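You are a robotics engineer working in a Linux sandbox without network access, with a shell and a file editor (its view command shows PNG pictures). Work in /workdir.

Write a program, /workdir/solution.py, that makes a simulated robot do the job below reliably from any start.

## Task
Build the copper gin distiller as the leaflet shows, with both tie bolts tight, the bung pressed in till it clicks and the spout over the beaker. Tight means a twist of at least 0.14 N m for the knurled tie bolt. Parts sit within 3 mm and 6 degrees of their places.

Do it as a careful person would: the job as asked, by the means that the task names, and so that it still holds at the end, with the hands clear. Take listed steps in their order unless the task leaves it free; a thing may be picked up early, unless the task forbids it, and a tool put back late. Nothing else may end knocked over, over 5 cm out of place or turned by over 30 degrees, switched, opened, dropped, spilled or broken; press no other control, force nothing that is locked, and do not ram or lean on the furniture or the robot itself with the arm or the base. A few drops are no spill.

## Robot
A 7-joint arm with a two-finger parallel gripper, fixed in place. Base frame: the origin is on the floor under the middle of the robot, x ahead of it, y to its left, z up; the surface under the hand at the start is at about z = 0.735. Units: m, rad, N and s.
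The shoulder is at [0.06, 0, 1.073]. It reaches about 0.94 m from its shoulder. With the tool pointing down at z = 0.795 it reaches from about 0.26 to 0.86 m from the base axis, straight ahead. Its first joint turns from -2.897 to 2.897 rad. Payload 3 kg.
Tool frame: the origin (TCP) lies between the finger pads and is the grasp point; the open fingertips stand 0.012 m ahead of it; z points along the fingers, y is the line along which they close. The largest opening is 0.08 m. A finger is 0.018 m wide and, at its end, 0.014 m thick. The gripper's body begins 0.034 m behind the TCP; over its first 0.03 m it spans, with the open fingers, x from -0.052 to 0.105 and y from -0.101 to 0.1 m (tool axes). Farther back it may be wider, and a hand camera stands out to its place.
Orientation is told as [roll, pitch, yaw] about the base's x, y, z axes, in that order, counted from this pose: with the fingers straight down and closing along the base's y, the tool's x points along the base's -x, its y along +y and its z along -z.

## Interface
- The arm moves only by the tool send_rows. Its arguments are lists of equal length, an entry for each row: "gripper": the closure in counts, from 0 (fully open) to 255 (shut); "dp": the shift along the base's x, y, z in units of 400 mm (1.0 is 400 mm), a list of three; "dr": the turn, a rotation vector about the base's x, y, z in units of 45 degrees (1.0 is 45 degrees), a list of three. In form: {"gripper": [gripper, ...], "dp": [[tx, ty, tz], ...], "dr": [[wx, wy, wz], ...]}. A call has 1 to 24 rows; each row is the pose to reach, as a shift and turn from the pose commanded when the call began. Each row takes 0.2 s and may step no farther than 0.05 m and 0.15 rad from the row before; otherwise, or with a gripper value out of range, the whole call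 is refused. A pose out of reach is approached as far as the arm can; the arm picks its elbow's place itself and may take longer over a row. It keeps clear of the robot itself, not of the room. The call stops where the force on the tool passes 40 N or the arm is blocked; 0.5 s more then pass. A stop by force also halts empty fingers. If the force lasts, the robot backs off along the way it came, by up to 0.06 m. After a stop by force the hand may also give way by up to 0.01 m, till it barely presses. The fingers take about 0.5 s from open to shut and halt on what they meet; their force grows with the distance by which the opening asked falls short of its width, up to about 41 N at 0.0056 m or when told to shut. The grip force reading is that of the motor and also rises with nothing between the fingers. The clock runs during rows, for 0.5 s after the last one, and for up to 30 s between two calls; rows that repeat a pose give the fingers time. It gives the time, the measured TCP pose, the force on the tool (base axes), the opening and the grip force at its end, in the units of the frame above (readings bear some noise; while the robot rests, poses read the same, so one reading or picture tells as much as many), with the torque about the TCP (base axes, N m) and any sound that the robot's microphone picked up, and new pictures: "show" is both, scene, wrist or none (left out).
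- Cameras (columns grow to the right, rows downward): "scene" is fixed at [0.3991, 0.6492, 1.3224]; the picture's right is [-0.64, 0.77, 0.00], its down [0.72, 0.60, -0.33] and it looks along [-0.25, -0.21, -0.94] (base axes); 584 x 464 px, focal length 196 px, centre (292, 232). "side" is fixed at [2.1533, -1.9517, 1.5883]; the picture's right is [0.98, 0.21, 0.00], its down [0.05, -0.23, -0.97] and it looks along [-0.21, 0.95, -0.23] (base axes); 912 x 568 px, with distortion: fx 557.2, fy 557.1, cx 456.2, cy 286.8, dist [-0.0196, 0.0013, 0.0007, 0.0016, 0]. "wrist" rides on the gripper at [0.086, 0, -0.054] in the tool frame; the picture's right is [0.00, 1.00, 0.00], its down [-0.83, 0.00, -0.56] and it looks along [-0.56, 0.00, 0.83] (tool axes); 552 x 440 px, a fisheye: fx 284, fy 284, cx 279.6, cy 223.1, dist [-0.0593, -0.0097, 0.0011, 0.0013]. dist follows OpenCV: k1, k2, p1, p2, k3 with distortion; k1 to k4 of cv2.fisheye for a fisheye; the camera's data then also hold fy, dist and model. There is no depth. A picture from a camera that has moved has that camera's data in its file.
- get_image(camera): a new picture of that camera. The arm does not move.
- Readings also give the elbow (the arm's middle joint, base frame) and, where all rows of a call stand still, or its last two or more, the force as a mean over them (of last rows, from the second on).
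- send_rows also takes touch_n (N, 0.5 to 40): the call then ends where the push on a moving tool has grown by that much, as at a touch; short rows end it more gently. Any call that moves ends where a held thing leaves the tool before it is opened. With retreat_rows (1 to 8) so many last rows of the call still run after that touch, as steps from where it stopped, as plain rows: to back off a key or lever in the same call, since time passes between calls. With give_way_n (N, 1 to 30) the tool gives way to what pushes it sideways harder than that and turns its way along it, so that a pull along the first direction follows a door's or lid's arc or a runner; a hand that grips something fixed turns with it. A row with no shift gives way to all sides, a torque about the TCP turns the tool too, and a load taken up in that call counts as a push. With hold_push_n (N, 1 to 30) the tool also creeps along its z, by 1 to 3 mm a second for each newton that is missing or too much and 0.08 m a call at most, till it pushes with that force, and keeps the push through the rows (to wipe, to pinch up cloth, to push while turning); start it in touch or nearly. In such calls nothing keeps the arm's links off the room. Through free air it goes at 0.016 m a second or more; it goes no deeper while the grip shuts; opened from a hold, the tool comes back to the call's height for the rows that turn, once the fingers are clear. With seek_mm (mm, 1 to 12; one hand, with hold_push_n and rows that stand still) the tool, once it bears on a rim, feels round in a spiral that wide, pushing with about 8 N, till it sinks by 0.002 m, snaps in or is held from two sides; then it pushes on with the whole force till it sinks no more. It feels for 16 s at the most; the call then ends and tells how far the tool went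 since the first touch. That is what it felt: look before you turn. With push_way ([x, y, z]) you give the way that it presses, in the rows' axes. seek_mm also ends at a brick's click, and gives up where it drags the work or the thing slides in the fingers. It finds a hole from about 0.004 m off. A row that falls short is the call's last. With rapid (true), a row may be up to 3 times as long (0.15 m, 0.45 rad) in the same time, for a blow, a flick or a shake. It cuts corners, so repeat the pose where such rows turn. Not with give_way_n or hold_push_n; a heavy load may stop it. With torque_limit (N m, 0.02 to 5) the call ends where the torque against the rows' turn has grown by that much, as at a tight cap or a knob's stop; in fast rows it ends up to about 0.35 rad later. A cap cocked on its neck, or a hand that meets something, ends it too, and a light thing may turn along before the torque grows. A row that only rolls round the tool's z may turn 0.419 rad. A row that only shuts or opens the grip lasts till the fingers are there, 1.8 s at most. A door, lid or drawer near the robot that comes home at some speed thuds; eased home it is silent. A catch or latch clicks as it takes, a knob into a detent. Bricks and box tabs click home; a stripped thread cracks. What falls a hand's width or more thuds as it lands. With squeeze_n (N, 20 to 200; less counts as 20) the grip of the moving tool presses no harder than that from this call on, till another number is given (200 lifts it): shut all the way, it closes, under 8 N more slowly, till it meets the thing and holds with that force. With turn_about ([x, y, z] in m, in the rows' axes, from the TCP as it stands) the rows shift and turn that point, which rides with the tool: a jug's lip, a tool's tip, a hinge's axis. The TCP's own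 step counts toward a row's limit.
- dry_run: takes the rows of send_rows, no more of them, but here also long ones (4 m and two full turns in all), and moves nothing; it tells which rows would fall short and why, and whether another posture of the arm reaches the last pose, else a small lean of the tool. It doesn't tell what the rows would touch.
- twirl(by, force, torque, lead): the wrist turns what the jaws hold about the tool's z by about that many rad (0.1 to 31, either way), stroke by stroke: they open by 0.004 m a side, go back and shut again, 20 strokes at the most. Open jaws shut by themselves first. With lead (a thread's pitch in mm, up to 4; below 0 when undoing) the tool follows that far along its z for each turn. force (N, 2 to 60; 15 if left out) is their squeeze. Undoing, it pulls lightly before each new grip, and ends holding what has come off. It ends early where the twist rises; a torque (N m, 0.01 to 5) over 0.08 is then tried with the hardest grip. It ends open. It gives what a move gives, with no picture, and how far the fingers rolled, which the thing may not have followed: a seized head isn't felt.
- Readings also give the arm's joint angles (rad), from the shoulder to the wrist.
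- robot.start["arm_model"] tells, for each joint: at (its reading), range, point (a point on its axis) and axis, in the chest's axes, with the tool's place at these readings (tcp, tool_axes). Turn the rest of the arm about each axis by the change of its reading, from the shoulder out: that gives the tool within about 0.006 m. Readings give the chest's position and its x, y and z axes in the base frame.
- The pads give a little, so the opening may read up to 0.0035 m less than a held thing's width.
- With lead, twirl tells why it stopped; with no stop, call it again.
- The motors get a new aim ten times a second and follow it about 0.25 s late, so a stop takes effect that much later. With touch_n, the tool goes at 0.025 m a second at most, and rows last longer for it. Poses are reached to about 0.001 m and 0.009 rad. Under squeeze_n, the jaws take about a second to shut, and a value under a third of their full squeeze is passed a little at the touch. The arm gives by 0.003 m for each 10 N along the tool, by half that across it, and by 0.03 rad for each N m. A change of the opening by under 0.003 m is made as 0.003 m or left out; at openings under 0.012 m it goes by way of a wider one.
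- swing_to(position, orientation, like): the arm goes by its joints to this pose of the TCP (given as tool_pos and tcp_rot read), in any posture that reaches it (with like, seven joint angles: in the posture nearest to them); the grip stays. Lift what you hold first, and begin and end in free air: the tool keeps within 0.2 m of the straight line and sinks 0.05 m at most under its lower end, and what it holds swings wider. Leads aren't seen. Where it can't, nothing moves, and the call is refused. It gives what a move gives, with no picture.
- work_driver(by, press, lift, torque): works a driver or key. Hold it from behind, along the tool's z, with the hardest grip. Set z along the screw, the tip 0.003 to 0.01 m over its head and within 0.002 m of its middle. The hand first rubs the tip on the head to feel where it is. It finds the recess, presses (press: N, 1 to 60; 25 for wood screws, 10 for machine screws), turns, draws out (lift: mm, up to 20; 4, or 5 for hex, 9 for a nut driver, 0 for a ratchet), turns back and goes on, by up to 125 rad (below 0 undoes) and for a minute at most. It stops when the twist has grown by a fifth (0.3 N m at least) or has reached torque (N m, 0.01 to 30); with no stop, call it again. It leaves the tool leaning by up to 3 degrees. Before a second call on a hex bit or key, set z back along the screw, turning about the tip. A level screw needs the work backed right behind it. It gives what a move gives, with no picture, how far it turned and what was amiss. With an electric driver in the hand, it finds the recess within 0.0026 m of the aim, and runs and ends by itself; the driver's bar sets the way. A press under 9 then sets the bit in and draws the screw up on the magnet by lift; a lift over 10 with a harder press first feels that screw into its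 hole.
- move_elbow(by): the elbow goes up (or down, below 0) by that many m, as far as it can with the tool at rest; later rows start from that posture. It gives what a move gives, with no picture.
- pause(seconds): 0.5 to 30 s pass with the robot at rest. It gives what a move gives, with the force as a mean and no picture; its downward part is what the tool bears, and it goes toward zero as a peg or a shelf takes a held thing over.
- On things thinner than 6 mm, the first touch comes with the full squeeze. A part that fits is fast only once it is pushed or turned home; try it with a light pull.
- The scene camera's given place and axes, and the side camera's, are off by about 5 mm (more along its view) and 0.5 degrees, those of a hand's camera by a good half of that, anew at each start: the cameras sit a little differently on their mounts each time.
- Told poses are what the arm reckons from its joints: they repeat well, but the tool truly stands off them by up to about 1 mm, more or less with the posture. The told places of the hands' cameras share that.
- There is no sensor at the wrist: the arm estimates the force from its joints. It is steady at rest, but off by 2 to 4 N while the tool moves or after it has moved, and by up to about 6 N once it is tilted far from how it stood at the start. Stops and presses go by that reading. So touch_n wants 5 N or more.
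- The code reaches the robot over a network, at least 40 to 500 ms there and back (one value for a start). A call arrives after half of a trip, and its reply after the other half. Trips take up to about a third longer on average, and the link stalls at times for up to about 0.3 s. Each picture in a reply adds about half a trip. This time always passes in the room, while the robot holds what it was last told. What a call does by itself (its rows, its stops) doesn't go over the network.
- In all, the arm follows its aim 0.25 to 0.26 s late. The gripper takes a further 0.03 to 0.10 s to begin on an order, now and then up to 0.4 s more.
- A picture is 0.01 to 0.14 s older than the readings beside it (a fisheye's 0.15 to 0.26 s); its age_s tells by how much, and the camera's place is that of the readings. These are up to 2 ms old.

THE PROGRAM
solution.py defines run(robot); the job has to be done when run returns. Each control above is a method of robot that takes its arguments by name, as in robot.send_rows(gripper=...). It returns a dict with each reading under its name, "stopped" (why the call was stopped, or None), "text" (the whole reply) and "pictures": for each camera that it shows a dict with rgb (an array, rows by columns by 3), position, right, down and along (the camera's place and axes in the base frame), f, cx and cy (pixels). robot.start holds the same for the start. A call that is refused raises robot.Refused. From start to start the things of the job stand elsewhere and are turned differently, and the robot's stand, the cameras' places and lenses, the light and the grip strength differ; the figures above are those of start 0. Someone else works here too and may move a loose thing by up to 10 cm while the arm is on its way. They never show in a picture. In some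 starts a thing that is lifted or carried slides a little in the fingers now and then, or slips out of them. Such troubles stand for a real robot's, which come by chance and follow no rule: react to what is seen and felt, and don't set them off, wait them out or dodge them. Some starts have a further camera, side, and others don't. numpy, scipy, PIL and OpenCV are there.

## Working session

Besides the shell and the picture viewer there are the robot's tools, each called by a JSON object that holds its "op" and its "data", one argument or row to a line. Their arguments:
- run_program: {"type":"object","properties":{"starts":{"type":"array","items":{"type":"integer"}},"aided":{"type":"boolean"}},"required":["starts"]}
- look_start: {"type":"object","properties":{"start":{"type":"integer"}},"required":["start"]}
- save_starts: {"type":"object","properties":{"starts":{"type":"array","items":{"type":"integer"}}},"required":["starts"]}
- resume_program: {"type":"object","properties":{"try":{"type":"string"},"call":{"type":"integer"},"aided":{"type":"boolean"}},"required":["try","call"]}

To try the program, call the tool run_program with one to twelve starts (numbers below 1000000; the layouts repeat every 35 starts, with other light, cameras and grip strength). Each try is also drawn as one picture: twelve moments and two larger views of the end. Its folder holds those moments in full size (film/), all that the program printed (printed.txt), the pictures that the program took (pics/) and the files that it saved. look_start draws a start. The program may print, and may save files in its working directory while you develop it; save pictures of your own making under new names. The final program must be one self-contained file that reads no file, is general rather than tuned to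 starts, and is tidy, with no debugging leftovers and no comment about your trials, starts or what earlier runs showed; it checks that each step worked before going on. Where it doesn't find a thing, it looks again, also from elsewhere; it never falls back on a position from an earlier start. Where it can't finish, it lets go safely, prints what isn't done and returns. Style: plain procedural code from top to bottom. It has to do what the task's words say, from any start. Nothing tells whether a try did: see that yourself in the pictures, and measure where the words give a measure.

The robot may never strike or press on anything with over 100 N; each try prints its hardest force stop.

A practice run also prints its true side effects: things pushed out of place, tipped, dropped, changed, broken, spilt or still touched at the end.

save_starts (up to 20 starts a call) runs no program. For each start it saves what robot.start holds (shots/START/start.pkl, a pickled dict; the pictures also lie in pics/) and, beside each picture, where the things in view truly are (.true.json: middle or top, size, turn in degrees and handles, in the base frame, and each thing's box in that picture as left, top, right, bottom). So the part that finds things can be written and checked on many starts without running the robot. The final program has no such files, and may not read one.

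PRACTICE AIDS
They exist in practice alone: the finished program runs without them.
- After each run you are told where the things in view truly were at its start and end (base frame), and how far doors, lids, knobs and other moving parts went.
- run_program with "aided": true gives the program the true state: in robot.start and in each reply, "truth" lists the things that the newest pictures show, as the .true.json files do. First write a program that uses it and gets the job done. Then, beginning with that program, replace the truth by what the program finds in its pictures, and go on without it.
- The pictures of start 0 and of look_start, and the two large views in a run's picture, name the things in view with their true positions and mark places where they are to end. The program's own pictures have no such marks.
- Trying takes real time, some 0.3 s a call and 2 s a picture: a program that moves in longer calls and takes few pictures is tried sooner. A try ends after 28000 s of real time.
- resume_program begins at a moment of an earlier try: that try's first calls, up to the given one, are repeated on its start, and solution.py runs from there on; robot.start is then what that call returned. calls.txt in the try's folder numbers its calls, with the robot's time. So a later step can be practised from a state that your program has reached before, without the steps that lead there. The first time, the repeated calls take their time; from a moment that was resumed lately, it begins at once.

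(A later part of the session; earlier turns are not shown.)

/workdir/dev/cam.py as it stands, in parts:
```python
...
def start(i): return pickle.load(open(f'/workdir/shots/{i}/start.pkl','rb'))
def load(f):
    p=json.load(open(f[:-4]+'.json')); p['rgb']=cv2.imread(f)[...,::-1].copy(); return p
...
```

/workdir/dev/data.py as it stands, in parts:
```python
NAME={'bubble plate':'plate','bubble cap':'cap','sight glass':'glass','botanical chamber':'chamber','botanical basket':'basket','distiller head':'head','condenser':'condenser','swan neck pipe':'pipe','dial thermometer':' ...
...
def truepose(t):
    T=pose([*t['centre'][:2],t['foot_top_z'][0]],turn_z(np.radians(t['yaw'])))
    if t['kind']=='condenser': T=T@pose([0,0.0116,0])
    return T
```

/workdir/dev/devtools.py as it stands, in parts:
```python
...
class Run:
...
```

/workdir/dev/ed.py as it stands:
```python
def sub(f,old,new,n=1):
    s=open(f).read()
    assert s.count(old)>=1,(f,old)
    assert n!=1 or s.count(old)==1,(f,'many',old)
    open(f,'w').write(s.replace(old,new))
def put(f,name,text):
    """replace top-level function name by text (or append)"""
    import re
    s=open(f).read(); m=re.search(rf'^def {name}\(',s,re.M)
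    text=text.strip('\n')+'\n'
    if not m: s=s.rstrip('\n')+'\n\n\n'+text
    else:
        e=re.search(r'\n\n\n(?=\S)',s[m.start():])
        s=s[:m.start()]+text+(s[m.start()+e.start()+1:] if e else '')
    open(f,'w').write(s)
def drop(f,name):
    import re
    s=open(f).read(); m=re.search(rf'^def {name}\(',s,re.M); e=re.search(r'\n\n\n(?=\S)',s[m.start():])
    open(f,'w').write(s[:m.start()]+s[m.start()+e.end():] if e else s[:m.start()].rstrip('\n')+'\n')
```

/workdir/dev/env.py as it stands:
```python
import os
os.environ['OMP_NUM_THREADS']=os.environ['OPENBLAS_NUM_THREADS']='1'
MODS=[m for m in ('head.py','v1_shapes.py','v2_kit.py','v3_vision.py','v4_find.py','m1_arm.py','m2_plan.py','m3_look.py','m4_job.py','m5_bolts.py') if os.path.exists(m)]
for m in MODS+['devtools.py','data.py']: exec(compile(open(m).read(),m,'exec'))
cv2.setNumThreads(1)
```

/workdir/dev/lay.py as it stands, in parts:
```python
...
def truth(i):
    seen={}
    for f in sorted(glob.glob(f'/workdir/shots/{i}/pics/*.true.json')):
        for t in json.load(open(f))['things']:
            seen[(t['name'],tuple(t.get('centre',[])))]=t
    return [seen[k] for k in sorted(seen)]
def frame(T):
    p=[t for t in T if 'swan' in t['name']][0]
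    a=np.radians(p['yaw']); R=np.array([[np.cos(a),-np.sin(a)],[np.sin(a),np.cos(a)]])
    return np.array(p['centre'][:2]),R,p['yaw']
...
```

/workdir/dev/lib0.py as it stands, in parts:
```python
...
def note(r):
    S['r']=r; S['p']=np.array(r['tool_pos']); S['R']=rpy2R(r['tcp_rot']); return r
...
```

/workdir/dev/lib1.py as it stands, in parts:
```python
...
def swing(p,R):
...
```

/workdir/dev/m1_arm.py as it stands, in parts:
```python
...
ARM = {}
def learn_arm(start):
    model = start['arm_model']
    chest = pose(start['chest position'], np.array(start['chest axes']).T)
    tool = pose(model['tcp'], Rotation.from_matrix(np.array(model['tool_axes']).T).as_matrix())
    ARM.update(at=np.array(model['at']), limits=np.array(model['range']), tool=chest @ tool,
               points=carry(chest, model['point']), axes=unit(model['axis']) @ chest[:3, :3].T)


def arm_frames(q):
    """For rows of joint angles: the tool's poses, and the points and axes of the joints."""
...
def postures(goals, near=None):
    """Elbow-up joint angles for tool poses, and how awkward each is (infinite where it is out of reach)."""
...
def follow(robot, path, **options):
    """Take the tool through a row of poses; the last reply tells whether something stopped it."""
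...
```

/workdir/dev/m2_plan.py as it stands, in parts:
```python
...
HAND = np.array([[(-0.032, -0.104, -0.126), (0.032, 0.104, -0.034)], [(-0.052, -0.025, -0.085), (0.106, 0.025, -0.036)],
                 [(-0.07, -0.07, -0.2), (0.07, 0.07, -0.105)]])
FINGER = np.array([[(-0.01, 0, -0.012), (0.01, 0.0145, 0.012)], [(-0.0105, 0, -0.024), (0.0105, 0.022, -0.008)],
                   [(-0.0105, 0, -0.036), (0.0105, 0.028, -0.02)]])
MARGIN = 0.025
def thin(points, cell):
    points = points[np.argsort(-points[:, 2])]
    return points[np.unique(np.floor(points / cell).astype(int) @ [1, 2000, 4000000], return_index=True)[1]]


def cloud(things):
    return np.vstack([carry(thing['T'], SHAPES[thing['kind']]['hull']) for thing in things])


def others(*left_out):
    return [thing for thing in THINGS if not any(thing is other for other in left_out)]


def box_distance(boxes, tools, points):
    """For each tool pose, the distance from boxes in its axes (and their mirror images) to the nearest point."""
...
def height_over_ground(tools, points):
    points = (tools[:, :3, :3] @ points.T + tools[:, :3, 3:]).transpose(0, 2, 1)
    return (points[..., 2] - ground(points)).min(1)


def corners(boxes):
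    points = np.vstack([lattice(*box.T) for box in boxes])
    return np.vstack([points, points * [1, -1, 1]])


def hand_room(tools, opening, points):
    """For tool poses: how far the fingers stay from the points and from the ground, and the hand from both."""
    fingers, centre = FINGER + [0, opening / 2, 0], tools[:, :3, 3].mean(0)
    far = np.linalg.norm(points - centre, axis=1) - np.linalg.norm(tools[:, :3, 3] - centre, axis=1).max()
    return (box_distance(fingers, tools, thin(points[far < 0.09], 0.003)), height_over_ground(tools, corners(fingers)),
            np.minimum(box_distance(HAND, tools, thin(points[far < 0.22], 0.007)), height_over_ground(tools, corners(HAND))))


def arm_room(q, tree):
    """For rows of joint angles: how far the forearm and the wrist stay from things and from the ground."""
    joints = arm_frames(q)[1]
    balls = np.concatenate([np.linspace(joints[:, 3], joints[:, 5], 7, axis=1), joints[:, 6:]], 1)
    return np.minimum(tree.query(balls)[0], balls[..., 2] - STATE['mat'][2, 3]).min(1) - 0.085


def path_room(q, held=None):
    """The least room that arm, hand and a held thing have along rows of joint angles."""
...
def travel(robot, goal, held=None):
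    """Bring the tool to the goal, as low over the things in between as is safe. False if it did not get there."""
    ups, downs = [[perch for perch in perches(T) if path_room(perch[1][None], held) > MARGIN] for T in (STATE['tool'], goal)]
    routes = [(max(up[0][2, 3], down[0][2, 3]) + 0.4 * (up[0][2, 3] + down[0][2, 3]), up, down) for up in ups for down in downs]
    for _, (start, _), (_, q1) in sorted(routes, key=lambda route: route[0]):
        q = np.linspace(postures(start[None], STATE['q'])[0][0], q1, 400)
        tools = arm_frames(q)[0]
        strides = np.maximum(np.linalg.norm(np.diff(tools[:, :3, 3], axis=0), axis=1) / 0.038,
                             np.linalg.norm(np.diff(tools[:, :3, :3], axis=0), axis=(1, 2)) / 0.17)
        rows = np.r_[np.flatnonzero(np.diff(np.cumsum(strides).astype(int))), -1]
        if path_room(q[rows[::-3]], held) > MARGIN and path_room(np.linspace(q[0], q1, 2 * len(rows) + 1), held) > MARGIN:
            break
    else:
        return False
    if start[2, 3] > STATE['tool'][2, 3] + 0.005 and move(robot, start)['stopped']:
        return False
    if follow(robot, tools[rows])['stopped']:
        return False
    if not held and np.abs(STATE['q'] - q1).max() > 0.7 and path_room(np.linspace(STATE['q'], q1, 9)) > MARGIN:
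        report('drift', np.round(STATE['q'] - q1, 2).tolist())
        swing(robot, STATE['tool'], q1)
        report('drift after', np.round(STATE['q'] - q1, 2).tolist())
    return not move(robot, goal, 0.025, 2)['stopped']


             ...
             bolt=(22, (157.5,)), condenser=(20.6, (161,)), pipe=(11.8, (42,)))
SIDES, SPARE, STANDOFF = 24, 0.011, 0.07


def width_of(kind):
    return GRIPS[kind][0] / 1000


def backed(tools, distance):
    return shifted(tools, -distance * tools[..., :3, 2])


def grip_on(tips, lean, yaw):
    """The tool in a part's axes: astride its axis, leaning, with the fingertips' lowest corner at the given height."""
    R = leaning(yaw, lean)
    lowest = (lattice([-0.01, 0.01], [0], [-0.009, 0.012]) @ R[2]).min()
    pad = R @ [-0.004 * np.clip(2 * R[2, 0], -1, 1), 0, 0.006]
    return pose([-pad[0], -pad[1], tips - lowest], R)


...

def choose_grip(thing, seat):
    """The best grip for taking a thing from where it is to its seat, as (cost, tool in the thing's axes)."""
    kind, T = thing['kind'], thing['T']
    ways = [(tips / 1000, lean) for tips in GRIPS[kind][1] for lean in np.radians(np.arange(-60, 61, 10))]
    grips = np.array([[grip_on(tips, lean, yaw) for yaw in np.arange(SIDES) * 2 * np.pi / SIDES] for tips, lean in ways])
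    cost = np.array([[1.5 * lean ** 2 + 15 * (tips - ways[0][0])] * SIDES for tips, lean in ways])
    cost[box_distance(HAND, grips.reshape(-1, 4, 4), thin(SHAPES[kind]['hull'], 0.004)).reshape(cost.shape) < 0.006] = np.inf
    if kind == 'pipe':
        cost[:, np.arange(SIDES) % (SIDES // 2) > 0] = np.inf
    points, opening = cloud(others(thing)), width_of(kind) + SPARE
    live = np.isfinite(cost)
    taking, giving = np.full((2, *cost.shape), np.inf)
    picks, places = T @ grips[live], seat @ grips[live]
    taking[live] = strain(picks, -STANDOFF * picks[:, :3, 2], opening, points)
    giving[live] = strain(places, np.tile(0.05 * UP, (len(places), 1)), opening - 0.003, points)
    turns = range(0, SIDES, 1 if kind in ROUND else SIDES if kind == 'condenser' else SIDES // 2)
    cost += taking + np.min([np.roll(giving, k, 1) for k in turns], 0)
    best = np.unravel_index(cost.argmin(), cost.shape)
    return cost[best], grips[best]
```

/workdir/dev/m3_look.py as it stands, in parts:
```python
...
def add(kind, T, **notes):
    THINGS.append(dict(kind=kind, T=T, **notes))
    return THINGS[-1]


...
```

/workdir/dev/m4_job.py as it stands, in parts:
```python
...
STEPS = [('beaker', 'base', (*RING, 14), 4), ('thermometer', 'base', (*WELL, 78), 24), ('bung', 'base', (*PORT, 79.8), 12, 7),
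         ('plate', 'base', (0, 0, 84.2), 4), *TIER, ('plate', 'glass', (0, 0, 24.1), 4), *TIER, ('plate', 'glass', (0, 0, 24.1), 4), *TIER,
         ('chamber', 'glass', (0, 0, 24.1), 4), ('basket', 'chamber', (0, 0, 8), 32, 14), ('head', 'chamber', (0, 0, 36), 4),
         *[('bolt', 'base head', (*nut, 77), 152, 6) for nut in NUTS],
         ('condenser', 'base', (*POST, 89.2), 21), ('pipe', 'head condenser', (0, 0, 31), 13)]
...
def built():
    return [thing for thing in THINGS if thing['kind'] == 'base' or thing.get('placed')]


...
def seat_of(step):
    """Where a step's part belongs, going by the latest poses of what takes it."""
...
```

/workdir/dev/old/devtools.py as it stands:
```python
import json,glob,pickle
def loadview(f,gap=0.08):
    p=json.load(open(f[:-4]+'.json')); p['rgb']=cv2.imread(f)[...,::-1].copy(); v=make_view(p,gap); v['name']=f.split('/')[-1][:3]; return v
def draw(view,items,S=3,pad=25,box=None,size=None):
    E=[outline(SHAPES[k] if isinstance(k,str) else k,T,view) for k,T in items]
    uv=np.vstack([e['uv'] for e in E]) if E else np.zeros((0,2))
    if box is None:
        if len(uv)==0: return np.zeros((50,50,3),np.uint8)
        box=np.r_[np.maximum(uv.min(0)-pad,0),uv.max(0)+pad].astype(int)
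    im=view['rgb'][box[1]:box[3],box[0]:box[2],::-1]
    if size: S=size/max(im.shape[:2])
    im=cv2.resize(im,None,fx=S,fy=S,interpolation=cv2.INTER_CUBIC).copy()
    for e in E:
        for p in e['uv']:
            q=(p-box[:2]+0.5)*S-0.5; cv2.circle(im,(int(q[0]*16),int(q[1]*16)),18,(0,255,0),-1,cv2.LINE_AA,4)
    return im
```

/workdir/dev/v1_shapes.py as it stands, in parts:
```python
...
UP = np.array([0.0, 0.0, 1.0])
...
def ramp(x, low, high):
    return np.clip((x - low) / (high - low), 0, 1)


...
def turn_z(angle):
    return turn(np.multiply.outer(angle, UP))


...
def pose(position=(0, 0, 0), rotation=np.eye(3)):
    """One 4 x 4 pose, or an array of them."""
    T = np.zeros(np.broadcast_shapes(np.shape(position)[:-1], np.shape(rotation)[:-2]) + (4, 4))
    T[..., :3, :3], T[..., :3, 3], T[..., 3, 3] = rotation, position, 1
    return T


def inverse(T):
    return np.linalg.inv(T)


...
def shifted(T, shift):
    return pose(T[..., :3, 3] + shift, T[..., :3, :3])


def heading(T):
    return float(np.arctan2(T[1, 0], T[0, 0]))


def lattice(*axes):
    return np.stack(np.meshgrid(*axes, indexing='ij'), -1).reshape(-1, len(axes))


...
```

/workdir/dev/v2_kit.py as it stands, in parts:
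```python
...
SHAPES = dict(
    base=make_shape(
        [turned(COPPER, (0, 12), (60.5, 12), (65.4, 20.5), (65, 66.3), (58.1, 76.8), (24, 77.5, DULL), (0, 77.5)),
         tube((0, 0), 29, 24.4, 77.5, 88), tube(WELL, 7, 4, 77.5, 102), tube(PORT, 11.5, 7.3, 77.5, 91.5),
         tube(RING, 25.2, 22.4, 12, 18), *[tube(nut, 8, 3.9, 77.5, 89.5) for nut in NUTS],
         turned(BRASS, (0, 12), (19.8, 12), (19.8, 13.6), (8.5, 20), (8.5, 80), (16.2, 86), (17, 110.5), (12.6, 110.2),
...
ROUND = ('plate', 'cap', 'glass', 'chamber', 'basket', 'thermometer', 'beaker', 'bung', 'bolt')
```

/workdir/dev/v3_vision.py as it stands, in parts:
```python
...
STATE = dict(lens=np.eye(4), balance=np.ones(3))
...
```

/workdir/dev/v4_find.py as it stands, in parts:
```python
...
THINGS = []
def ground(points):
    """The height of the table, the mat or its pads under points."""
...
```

View /workdir/dev/m1.png

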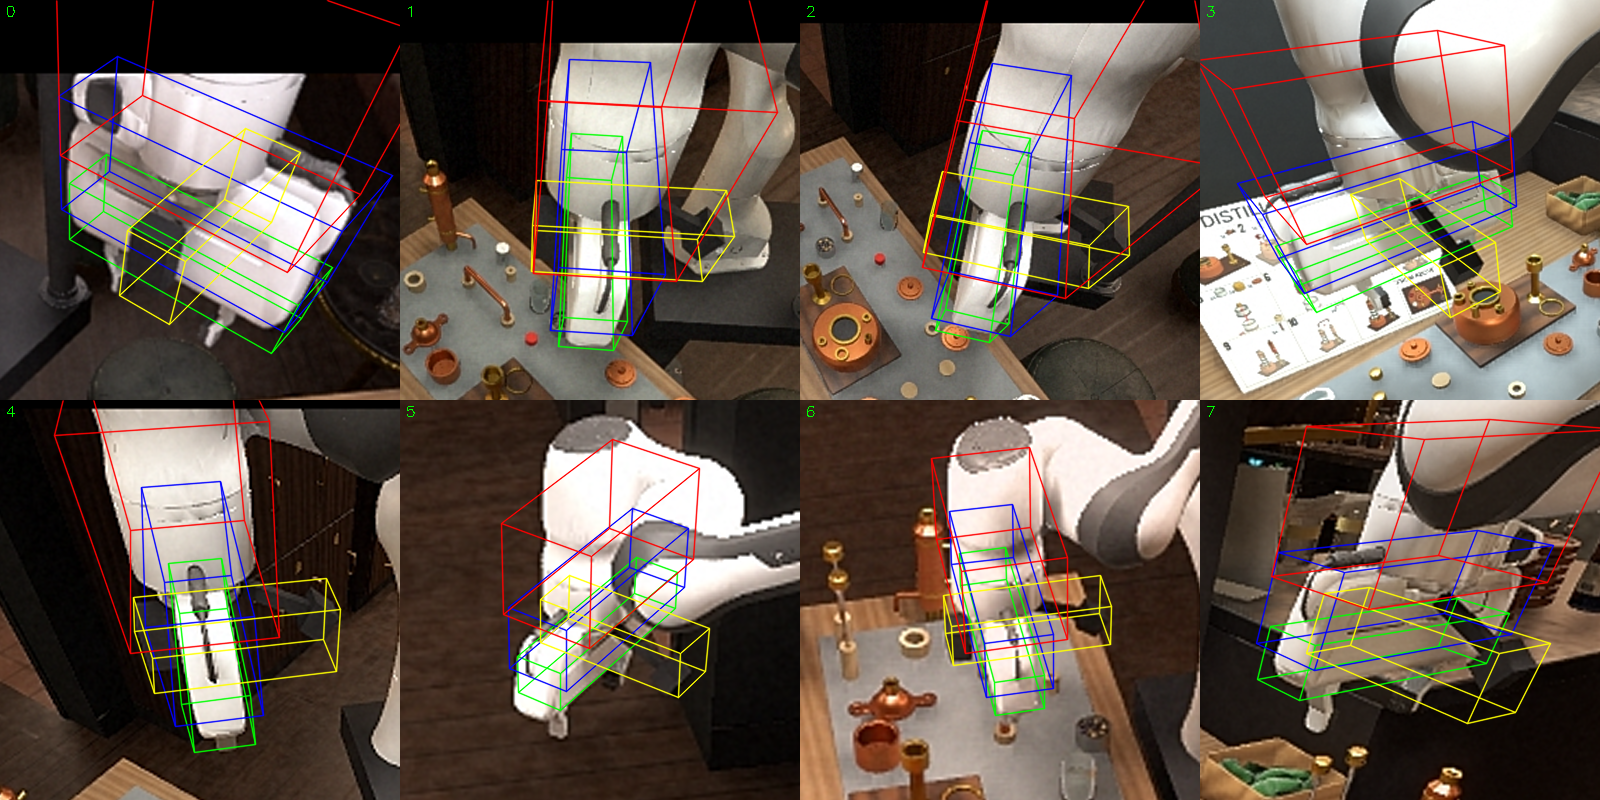

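```bash
cd /workdir/dev; cat > tmp.py <<'E'
exec(open('env.py').read())
for s in (0,1,2,5,6,7):
    R=Run(f'018_start{s}'); R.load([r for r in R.rec if r['tag']=='state'][0])
    print(s,[(x['kind'],np.round((inverse(STATE['mat'])@x['T'])[:3,3]*1000).tolist(),round(np.degrees(heading(inverse(STATE['mat'])@x['T'])))) for x in THINGS if x['kind'] in('box','bin','leaflet')])
print(np.round(ARM['points'],3),np.round(ARM['axes'],2),np.round(ARM['tool'],3))
for s in range(35):
    n={}
    for c in ('scene','side','wrist'):
        for t in json.load(open(f'../shots/{s}/pics/000_{c}.true.json')): n[(t['name'],tuple(t['centre']))]=t
    print(s,len(n),end='; ')
print(t)
E
python tmp.py; cat lay.py | head -30
```

```text
0 [('leaflet', [-110.0, 157.0, -12.0], 1), ('bin', [-616.0, 132.0, -9.0], 0), ('box', [482.0, 200.0, -9.0], 0)]
1 [('leaflet', [-188.0, 121.0, -10.0], 9), ('bin', [-616.0, 131.0, -9.0], 0), ('box', [482.0, 200.0, -9.0], 0)]
2 [('leaflet', [-206.0, 167.0, -11.0], -10), ('bin', [-616.0, 132.0, -9.0], 1), ('box', [482.0, 200.0, -9.0], 0)]
5 [('leaflet', [-142.0, 180.0, -10.0], 9), ('bin', [-615.0, 134.0, -9.0], 0), ('box', [481.0, 200.0, -9.0], 0)]
6 [('leaflet', [-208.0, 194.0, -6.0], -8), ('bin', [-614.0, 131.0, -9.0], 0), ('box', [481.0, 196.0, -9.0], 0)]
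7 [('leaflet', [-265.0, 130.0, -6.0], 3), ('bin', [-615.0, 131.0, -9.0], 0), ('box', [482.0, 200.0, -9.0], 0)]
[[ 0.06   0.     1.073]
 [ 0.06   0.     1.073]
 [-0.098 -0.029  1.345]
 [-0.028 -0.016  1.387]
 [ 0.33   0.049  1.24 ]
 [ 0.33   0.049  1.24 ]
 [ 0.417  0.065  1.134]] [[ 0.    0.    1.  ]
 [-0.18  0.98  0.  ]
 [-0.5  -0.09  0.86]
 [-0.18  0.98  0.  ]
 [ 0.82  0.15 -0.56]
 [-0.18  0.98  0.  ]
 [-0.    0.   -1.  ]] [[-1.     0.    -0.     0.417]
 [ 0.     1.     0.     0.065]
 [ 0.     0.    -1.     1.033]
 [ 0.     0.     0.     1.   ]]
import json,glob,numpy as np
def truth(i):
    seen={}
    for f in sorted(glob.glob(f'/workdir/shots/{i}/pics/*.true.json')):
        for t in json.load(open(f))['things']:
            seen[(t['name'],tuple(t.get('centre',[])))]=t
    return [seen[k] for k in sorted(seen)]
def frame(T):
    p=[t for t in T if 'swan' in t['name']][0]
    a=np.radians(p['yaw']); R=np.array([[np.cos(a),-np.sin(a)],[np.sin(a),np.cos(a)]])
    return np.array(p['centre'][:2]),R,p['yaw']
if __name__=='__main__':
    import collections,cv2
    A=collections.defaultdict(list)
    for i in range(35):
        T=truth(i); o,R,y=frame(T)
        rr=[np.hypot(*t['centre'][:2]) for t in T]
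        print(i,len(T),o,y,'robot in mat',(R.T@(-o)).round(3),'rmin/max',round(min(rr),3),round(max(rr),3),[ (t['name'][:10],t['tilt']) for t in T if t['tilt']>0])
        for t in T: A[t['name']].append((i,*(R.T@(np.array(t['centre'][:2])-o)),t['centre'][2],t['tilt'],(t['yaw']-y+180)%360-180))
    im=np.full((900,1900,3),255,np.uint8)
    cols=[(255,0,0),(0,128,0),(0,0,255),(200,200,0),(200,0,200),(0,160,200),(0,0,0),(128,128,128),(0,80,128),(128,0,80)]
    for k,(n,v) in enumerate(A.items()):
        cv2.putText(im,n,(10,20+20*k),0,0.6,cols[k],2)
        for e in v:
            c=(int(1400+e[1]*1600),int(550-e[2]*1600)); cv2.circle(im,c,5,cols[k],-1 if e[4]==0 else 1); cv2.putText(im,str(e[0]),(c[0]+5,c[1]),0,0.35,cols[k],1)
    cv2.imwrite('m1.png',im)
    for n in ('condenser','dial thermometer','distiller head','swan neck pipe'):
        print(n,[(e[0],round(e[3],3),e[4],int(e[5])) for e in A[n]])Traceback (most recent call last):
  File "/workdir/dev/tmp.py", line 9, in <module>
    for t in json.load(open(f'../shots/{s}/pics/000_{c}.true.json')): n[(t['name'],tuple(t['centre']))]=t
                                                                         ~^^^^^^^^
TypeError: string indices must be integers, not 'str'
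```

```bash
cd /workdir/dev; cp m2_plan.py old/m2_plan_ctx4.py; cat > tmp.py <<'E'
from ed import *
f='m2_plan.py'
s=open(f).read()
a=s.index('HAND = '); b=s.index('FINGER = ')
s=s[:a]+'''HAND = np.array([[(-0.025, -0.104, -0.17), (0.025, 0.104, -0.034)], [(-0.033, -0.07, -0.17), (0.033, 0.07, -0.05)],
                 [(-0.052, -0.025, -0.1), (0.106, 0.025, -0.036)], [(-0.047, -0.047, -0.29), (0.047, 0.047, -0.09)]])
'''+s[b:]
a=s.index('GRIPS = '); b=s.index('SIDES, SPARE')
s=s[:a]+'''# Where a part can be gripped: its width there, the height of the fingertips on it, and how far off its axis (mm).
GRIPS = dict(beaker=[(42, 34), (42, 43), (42, 12)], thermometer=[(30, 23), (30, 26)], bung=[(22.8, 13.5), (22.8, 9)],
             plate=[(10.5, 15), (58, 0)], cap=[(22, 2.5), (22, 5), (22, -2)], glass=[(55, 10), (55, 18), (55, 2)],
             chamber=[(58, 20), (58, 28), (58, 8)], basket=[(44, 20), (44, 6)], head=[(20.6, 32.5), (58, 0)], bolt=[(22, 157.5), (22, 152)],
             condenser=[(20.6, 161), (38, 132), (38, 85)], pipe=[(11.8, 42), (11.8, 22, -62.5), (11.8, 22, 62.5)])
'''+s[b:]
open(f,'w').write(s)
sub(f,"far < 0.22","far < 0.31")
put(f,'arm_room','''
def arm_room(q, tree):
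    """For rows of joint angles: how far the forearm, which bulges to one side, stays from things and from the ground."""
    _, joints, axes = arm_frames(q)
    forearm = np.linspace(joints[:, 3], joints[:, 5], 7, axis=1)
    balls = np.concatenate([forearm, forearm[:, 3:] + 0.06 * axes[:, 5:6]], 1)
    return np.minimum(tree.query(balls)[0], balls[..., 2] - STATE['mat'][2, 3]).min(1) - 0.07
''')
sub(f,'''    if follow(robot, tools[rows])['stopped']:
        return False
    if not held and np.abs(STATE['q'] - q1).max() > 0.7 and path_room(np.linspace(STATE['q'], q1, 9)) > MARGIN:
        report('drift', np.round(STATE['q'] - q1, 2).tolist())
        swing(robot, STATE['tool'], q1)
        report('drift after', np.round(STATE['q'] - q1, 2).tolist())
''','''    for some in np.array_split(rows, (len(rows) + 13) // 14):
        if follow(robot, tools[some])['stopped']:
            return False
        planned = q[some[-1]]
        if np.abs(STATE['q'] - planned).max() > 0.55 and path_room(np.linspace(STATE['q'], planned, 9), held) > 0.015:
            report('drift', np.round(STATE['q'] - planned, 2).tolist())
            swing(robot, STATE['tool'], planned)
''')
drop(f,'width_of')
put(f,'strain','''
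def strain(tools, clear_of, openings, points):
    """What speaks against tool poses: little room there or on the way in, and an awkward arm."""
    cost = np.where(height_over_ground(tools, corners(HAND)) > 0.004, 0, np.inf)
    for opening in np.unique(openings):
        for share in (0, 0.3, 0.65):
            live = np.flatnonzero(np.isfinite(cost) & (openings == opening))
            if len(live):
                fingers, tips, hand = hand_room(shifted(tools[live], share * clear_of[live]), opening, points)
                tight = 4 * ramp(fingers, 0.009, 0) ** 2 + 4 * ramp(hand, 0.022, 0) ** 2 + 2 * ramp(tips, 0.002, 0) ** 2
                cost[live] = np.maximum(cost[live], np.where((fingers > 0.0005) & (tips > 0.0005) & (hand > 0.004), tight, np.inf))
    for share in (0, 1):
        live = np.flatnonzero(np.isfinite(cost))
        if len(live):
            q, awkward = postures(shifted(tools[live], share * clear_of[live]))
            cost[live] += 0.5 * awkward + np.where(arm_room(q, cKDTree(thin(points, 0.01))) > 0.01, 0, np.inf)
    return cost
''')
put(f,'choose_grip','''
def ways_to_take(thing, points):
    """Grips on a thing, a row for each place and lean with a column for each side: the tool's poses in the thing's axes,
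    the widths, and what speaks against each."""
    kind, T = thing['kind'], thing['T']
    level = np.arctan2(T[2, 1], T[2, 0]) if kind in ROUND else 0
    yaws, grips, widths, cost = level + np.arange(SIDES) * 2 * np.pi / SIDES, [], [], []
    for rank, (width, tips, *aside) in enumerate(GRIPS[kind]):
        for lean, shallow in lattice(np.radians(np.arange(-170, 181, 10)), [0, 0.004][:1 + int(T[2, 2] < 0.8)]):
            row = shifted(backed(np.array([grip_on(tips / 1000, lean, yaw) for yaw in yaws]), shallow), [sum(aside) / 1000, 0, 0])
            dislike = 1.5 * np.arccos(np.clip(-(T @ row)[:, 2, 2], -1, 1)) ** 2 + 0.12 * rank + 150 * shallow
            dislike += 0.3 * lean ** 2 + 2 * (abs(width - GRIPS[kind][0][0]) > 1 or len(aside))
            if kind == 'pipe':
                dislike[np.arange(SIDES) % (SIDES // 2) != SIDES // 4 * len(aside)] = np.inf
            grips, widths, cost = grips + [row], widths + [[width / 1000] * SIDES], cost + [dislike]
    grips, widths, cost = np.array(grips), np.array(widths), np.array(cost)
    cost[(T @ grips)[..., 2, 2] > -0.3] = np.inf
    own = thin(SHAPES[kind]['hull'], 0.003)
    for width in np.unique(widths):
        live = np.isfinite(cost) & (widths == width)
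        free = box_distance(FINGER + [0, width / 2 + 0.0022, 0], grips[live], own) > 0
        cost[live] += np.where(free & (box_distance(HAND, grips[live], own) > 0.006), 0, np.inf)
    live = np.isfinite(cost)
    picks = T @ grips[live]
    cost[live] += strain(picks, -STANDOFF * picks[:, :3, 2], widths[live] + SPARE, points)
    return grips, widths, cost


def choose_grip(thing, seat):
    """The best grip for taking a thing from where it is to its seat, as (cost, tool in the thing's axes, width)."""
    kind, points = thing['kind'], cloud(others(thing))
    grips, widths, cost = ways_to_take(thing, points)
    live, giving = np.isfinite(cost).any(1), np.full(cost.shape, np.inf)
    places = (seat @ grips[live]).reshape(-1, 4, 4)
    giving[live] = strain(places, np.tile(0.05 * UP, (len(places), 1)), widths[live].ravel() + 0.008, points).reshape(-1, SIDES)
    turns = range(0, SIDES, 1 if kind in ROUND else SIDES if kind == 'condenser' else SIDES // 2)
    cost += np.min([np.roll(giving, k, 1) for k in turns], 0)
    best = np.unravel_index(cost.argmin(), cost.shape)
    return cost[best], grips[best], widths[best]
''')
E
python tmp.py
cat > t_grip.py <<'E'
exec(open('env.py').read())
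import sys,lay
def report(*a): pass
def scene(s):
    d=pickle.load(open(f'../shots/{s}/start.pkl','rb')); learn_arm(d); note(d)
    tr=lay.truth(s); o,R2,y=lay.frame(tr)
    B=pose([*o,0.744],turn_z(np.radians(y)))@pose([-0.305,0.125,0]); STATE['mat']=B
    THINGS[:]=[dict(kind='base',T=B),dict(kind='holders',T=B),dict(kind='bin',T=B@pose([-.616,.132,-.009])),dict(kind='box',T=B@pose([.482,.2,-.009])),dict(kind='leaflet',T=B@pose([-.17,.135,-.009]))]
    for x in (.4,.46): THINGS.append(dict(kind='bolt',T=B@pose([x,.05,0])))
    THINGS.append(dict(kind='bung',T=B@pose([-.06,-.165,0])))
    for t in tr:
        k=NAME[t['name']]
        if k in('bolt','bung'): continue
        T=pose([*t['centre'][:2],t['foot_top_z'][0]+0.003*(t['tilt']>5)],turn_z(np.radians(t['yaw'])))
        if k=='condenser': T=T@pose([0,0.0116,0])
        THINGS.append(dict(kind=k,T=T))
if __name__=='__main__':
  for s in map(int,sys.argv[1:]):
    scene(s); line=f'{s} '; t0=time.time()
    for kind,on,at,depth,*proud in STEPS:
        sup=[[t for t in built() if t['kind']==n][-1] for n in on.split()]
        step=dict(kind=kind,on=sup,at=np.array(at)/1000,spin=0); seat=seat_of(step)
        opts=[(choose_grip(t,shifted(seat,sum(proud)/1000*UP)),t) for t in THINGS if t['kind']==kind and not t.get('placed')]
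        if not opts: line+=' NO'+kind; t=add(kind,seat,placed=True); continue
        (c,G,w),t=min(opts,key=lambda o:o[0][0])
        if c>2.2: line+=f" {kind[:4]} {c:.1f}/{np.degrees(np.arctan2(G[2,0],-G[2,2])):.0f}/{w*1000:.0f}@{np.round((inverse(STATE['mat'])@t['T'])[:2,3]*1000).astype(int).tolist()}"
        THINGS[:]=others(t)+[t]; t.update(placed=True,T=seat)
    print(line,round(time.time()-t0),flush=True)
E
timeout 550 python t_grip.py 0 1 2 3 & timeout 550 python t_grip.py 4 5 6 7; wait
```

```text
4  beak 2.6/-30/42@[122, -192] bung 2.3/10/23@[-60, -165] bask 3.4/40/44@[212, -231] 24
0  bung 2.2/10/23@[-60, -165] bask 2.5/10/44@[87, -216] 27
5  bung 2.3/10/23@[-60, -165] bask 2.4/-10/44@[223, -170] 25
1  ther 2.7/-30/30@[540, 36] bung 2.3/10/23@[-60, -165] bask 2.2/-10/44@[10, -130] 26
6  bung 2.2/10/23@[-60, -165] bask 2.5/10/44@[230, -55] 27
2  bung 2.3/-10/23@[-60, -165] bask 2.4/10/44@[100, -186] 27
7  bung 2.3/-10/23@[-60, -165] bask 2.5/10/44@[230, -56] 25
3  bung 2.3/-10/23@[-60, -165] bask 2.4/10/44@[31, -149] 25
```

```bash
cd /workdir/dev; sed -i 's/if c>2.2:/if c>2.7:/' t_grip.py; (python t_grip.py $(seq 8 21) > a.txt 2>&1 &  python t_grip.py $(seq 22 34) > b.txt 2>&1; wait); cat a.txt b.txt
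```

```text
8  27
9  26
10  cap inf/170/22@[-401, -13] 24
11  26
12  26
13  25
14  23
15  27
16  beak 2.7/-30/42@[184, -184] ther 3.2/20/30@[282, -199] 25
17  27
18  27
19  29
20  31
21  25
22  plat inf/170/10@[20, 143] 24
23  27
24  bask 3.7/30/44@[233, -207] 27
25  26
26  24
27  27
28  23
29  26
30  26
31  25
32  26
33  28
34  30
```

```bash
cd /workdir/dev; cat > tmp.py <<'E'
import sys; sys.argv=['x']; exec(open('t_grip.py').read().replace("__name__=='__main__'","0"))
for s,k,p in ((10,'cap',(-401,-13)),(22,'plate',(20,143))):
    scene(s); B=STATE['mat']
    t=min([t for t in THINGS if t['kind']==k],key=lambda t:np.linalg.norm((inverse(B)@t['T'])[:2,3]*1000-p))
    print(s,(inverse(B)@t['T'])[:3,3],t['T'][:3,3],[(x['name'],x['tilt'],x['centre']) for x in lay.truth(s) if np.linalg.norm(np.subtract(x['centre'],t['T'][:3,3]))<0.03])
    points=cloud(others(t)); w,tips=GRIPS[k][0]
    for lean in range(-60,61,10):
        tools=t['T']@np.array([grip_on(tips/1000,np.radians(lean),y) for y in np.arange(24)*np.pi/12])
        f,tp,h=hand_room(tools,w/1000+0.011,points); q,a=postures(tools); q2,a2=postures(backed(tools,0.07)); ar=np.minimum(arm_room(q,cKDTree(points)),arm_room(q2,cKDTree(points)))
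        print(tips,lean,''.join('F' if f[i]<0.0005 else 'T' if tp[i]<0.0005 else 'H' if h[i]<0.004 else 'r' if not np.isfinite(a[i]) else 's' if not np.isfinite(a2[i]) else 'A' if ar[i]<0.01 else '.' for i in range(24)))
E
python tmp.py
```

```text
10 [-0.401 -0.013 -0.008] [0.66  0.591 0.736] [('bubble cap', 29, [0.66, 0.591, 0.747])]
2.5 -60 TTTHHTTTTTTTTTHHHHTTTTTT
2.5 -50 TTTHHHTTTTTTTTHHHHTTTTTT
2.5 -40 TTHHHHTTTTTTTTTHHHTTTTTT
2.5 -30 TTHHHHTTTTTTTTTHHTTTTTTT
2.5 -20 TTrrrrTTTTTTTTTHHTTTTTTT
2.5 -10 TTTTTTTTTTTTTTTHHTTTTTTT
2.5 0 TTTTTTTTTTTTTTTTTTTTTTTT
2.5 10 TTTHHTTTTTTTTTTTTTTTTTTT
2.5 20 TTTHHTTTTTTTTTHHHrTTTTTT
2.5 30 TTTHHTTTTTTTTTHHHHTTTTTT
2.5 40 TTTHHHTTTTTTTTHHHHTTTTTT
2.5 50 TTHHHHTTTTTTTTTHHHTTTTTT
2.5 60 TTHHHHTTTTTTTTTHHTTTTTTT
22 [ 0.02   0.143 -0.009] [0.766 0.22  0.735] [('bubble plate', 0, [0.766, 0.22, 0.747])]
15 -60 FFFFFFFFFFFFFFFFFFFFFFFF
15 -50 FFFFFFFFFFFFFFFFFFFFFFFF
15 -40 FFFFFFFFFFFFFFFFFFFFFFFF
15 -30 FFFFFFFFFFFFFFFFFFFFFFFF
15 -20 FFFFFFFFFFFFFFFFFFFFFFFF
15 -10 FFFFFFFFFFFFFFFFFFFFFFFF
15 0 FFFFFFFFFFFFFFFFFFFFFFFF
15 10 FFFFFFFFFFFFFFFFFFFFFFFF
15 20 FFFFFFFFFFFFFFFFFFFFFFFF
15 30 FFFFFFFFFFFFFFFFFFFFFFFF
15 40 FFFFFFFFFFFFFFFFFFFFFFFF
15 50 FFFFFFFFFFFFFFFFFFFFFFFF
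15 60 FFFFFFFFFFFFFFFFFFFFFFFF
```

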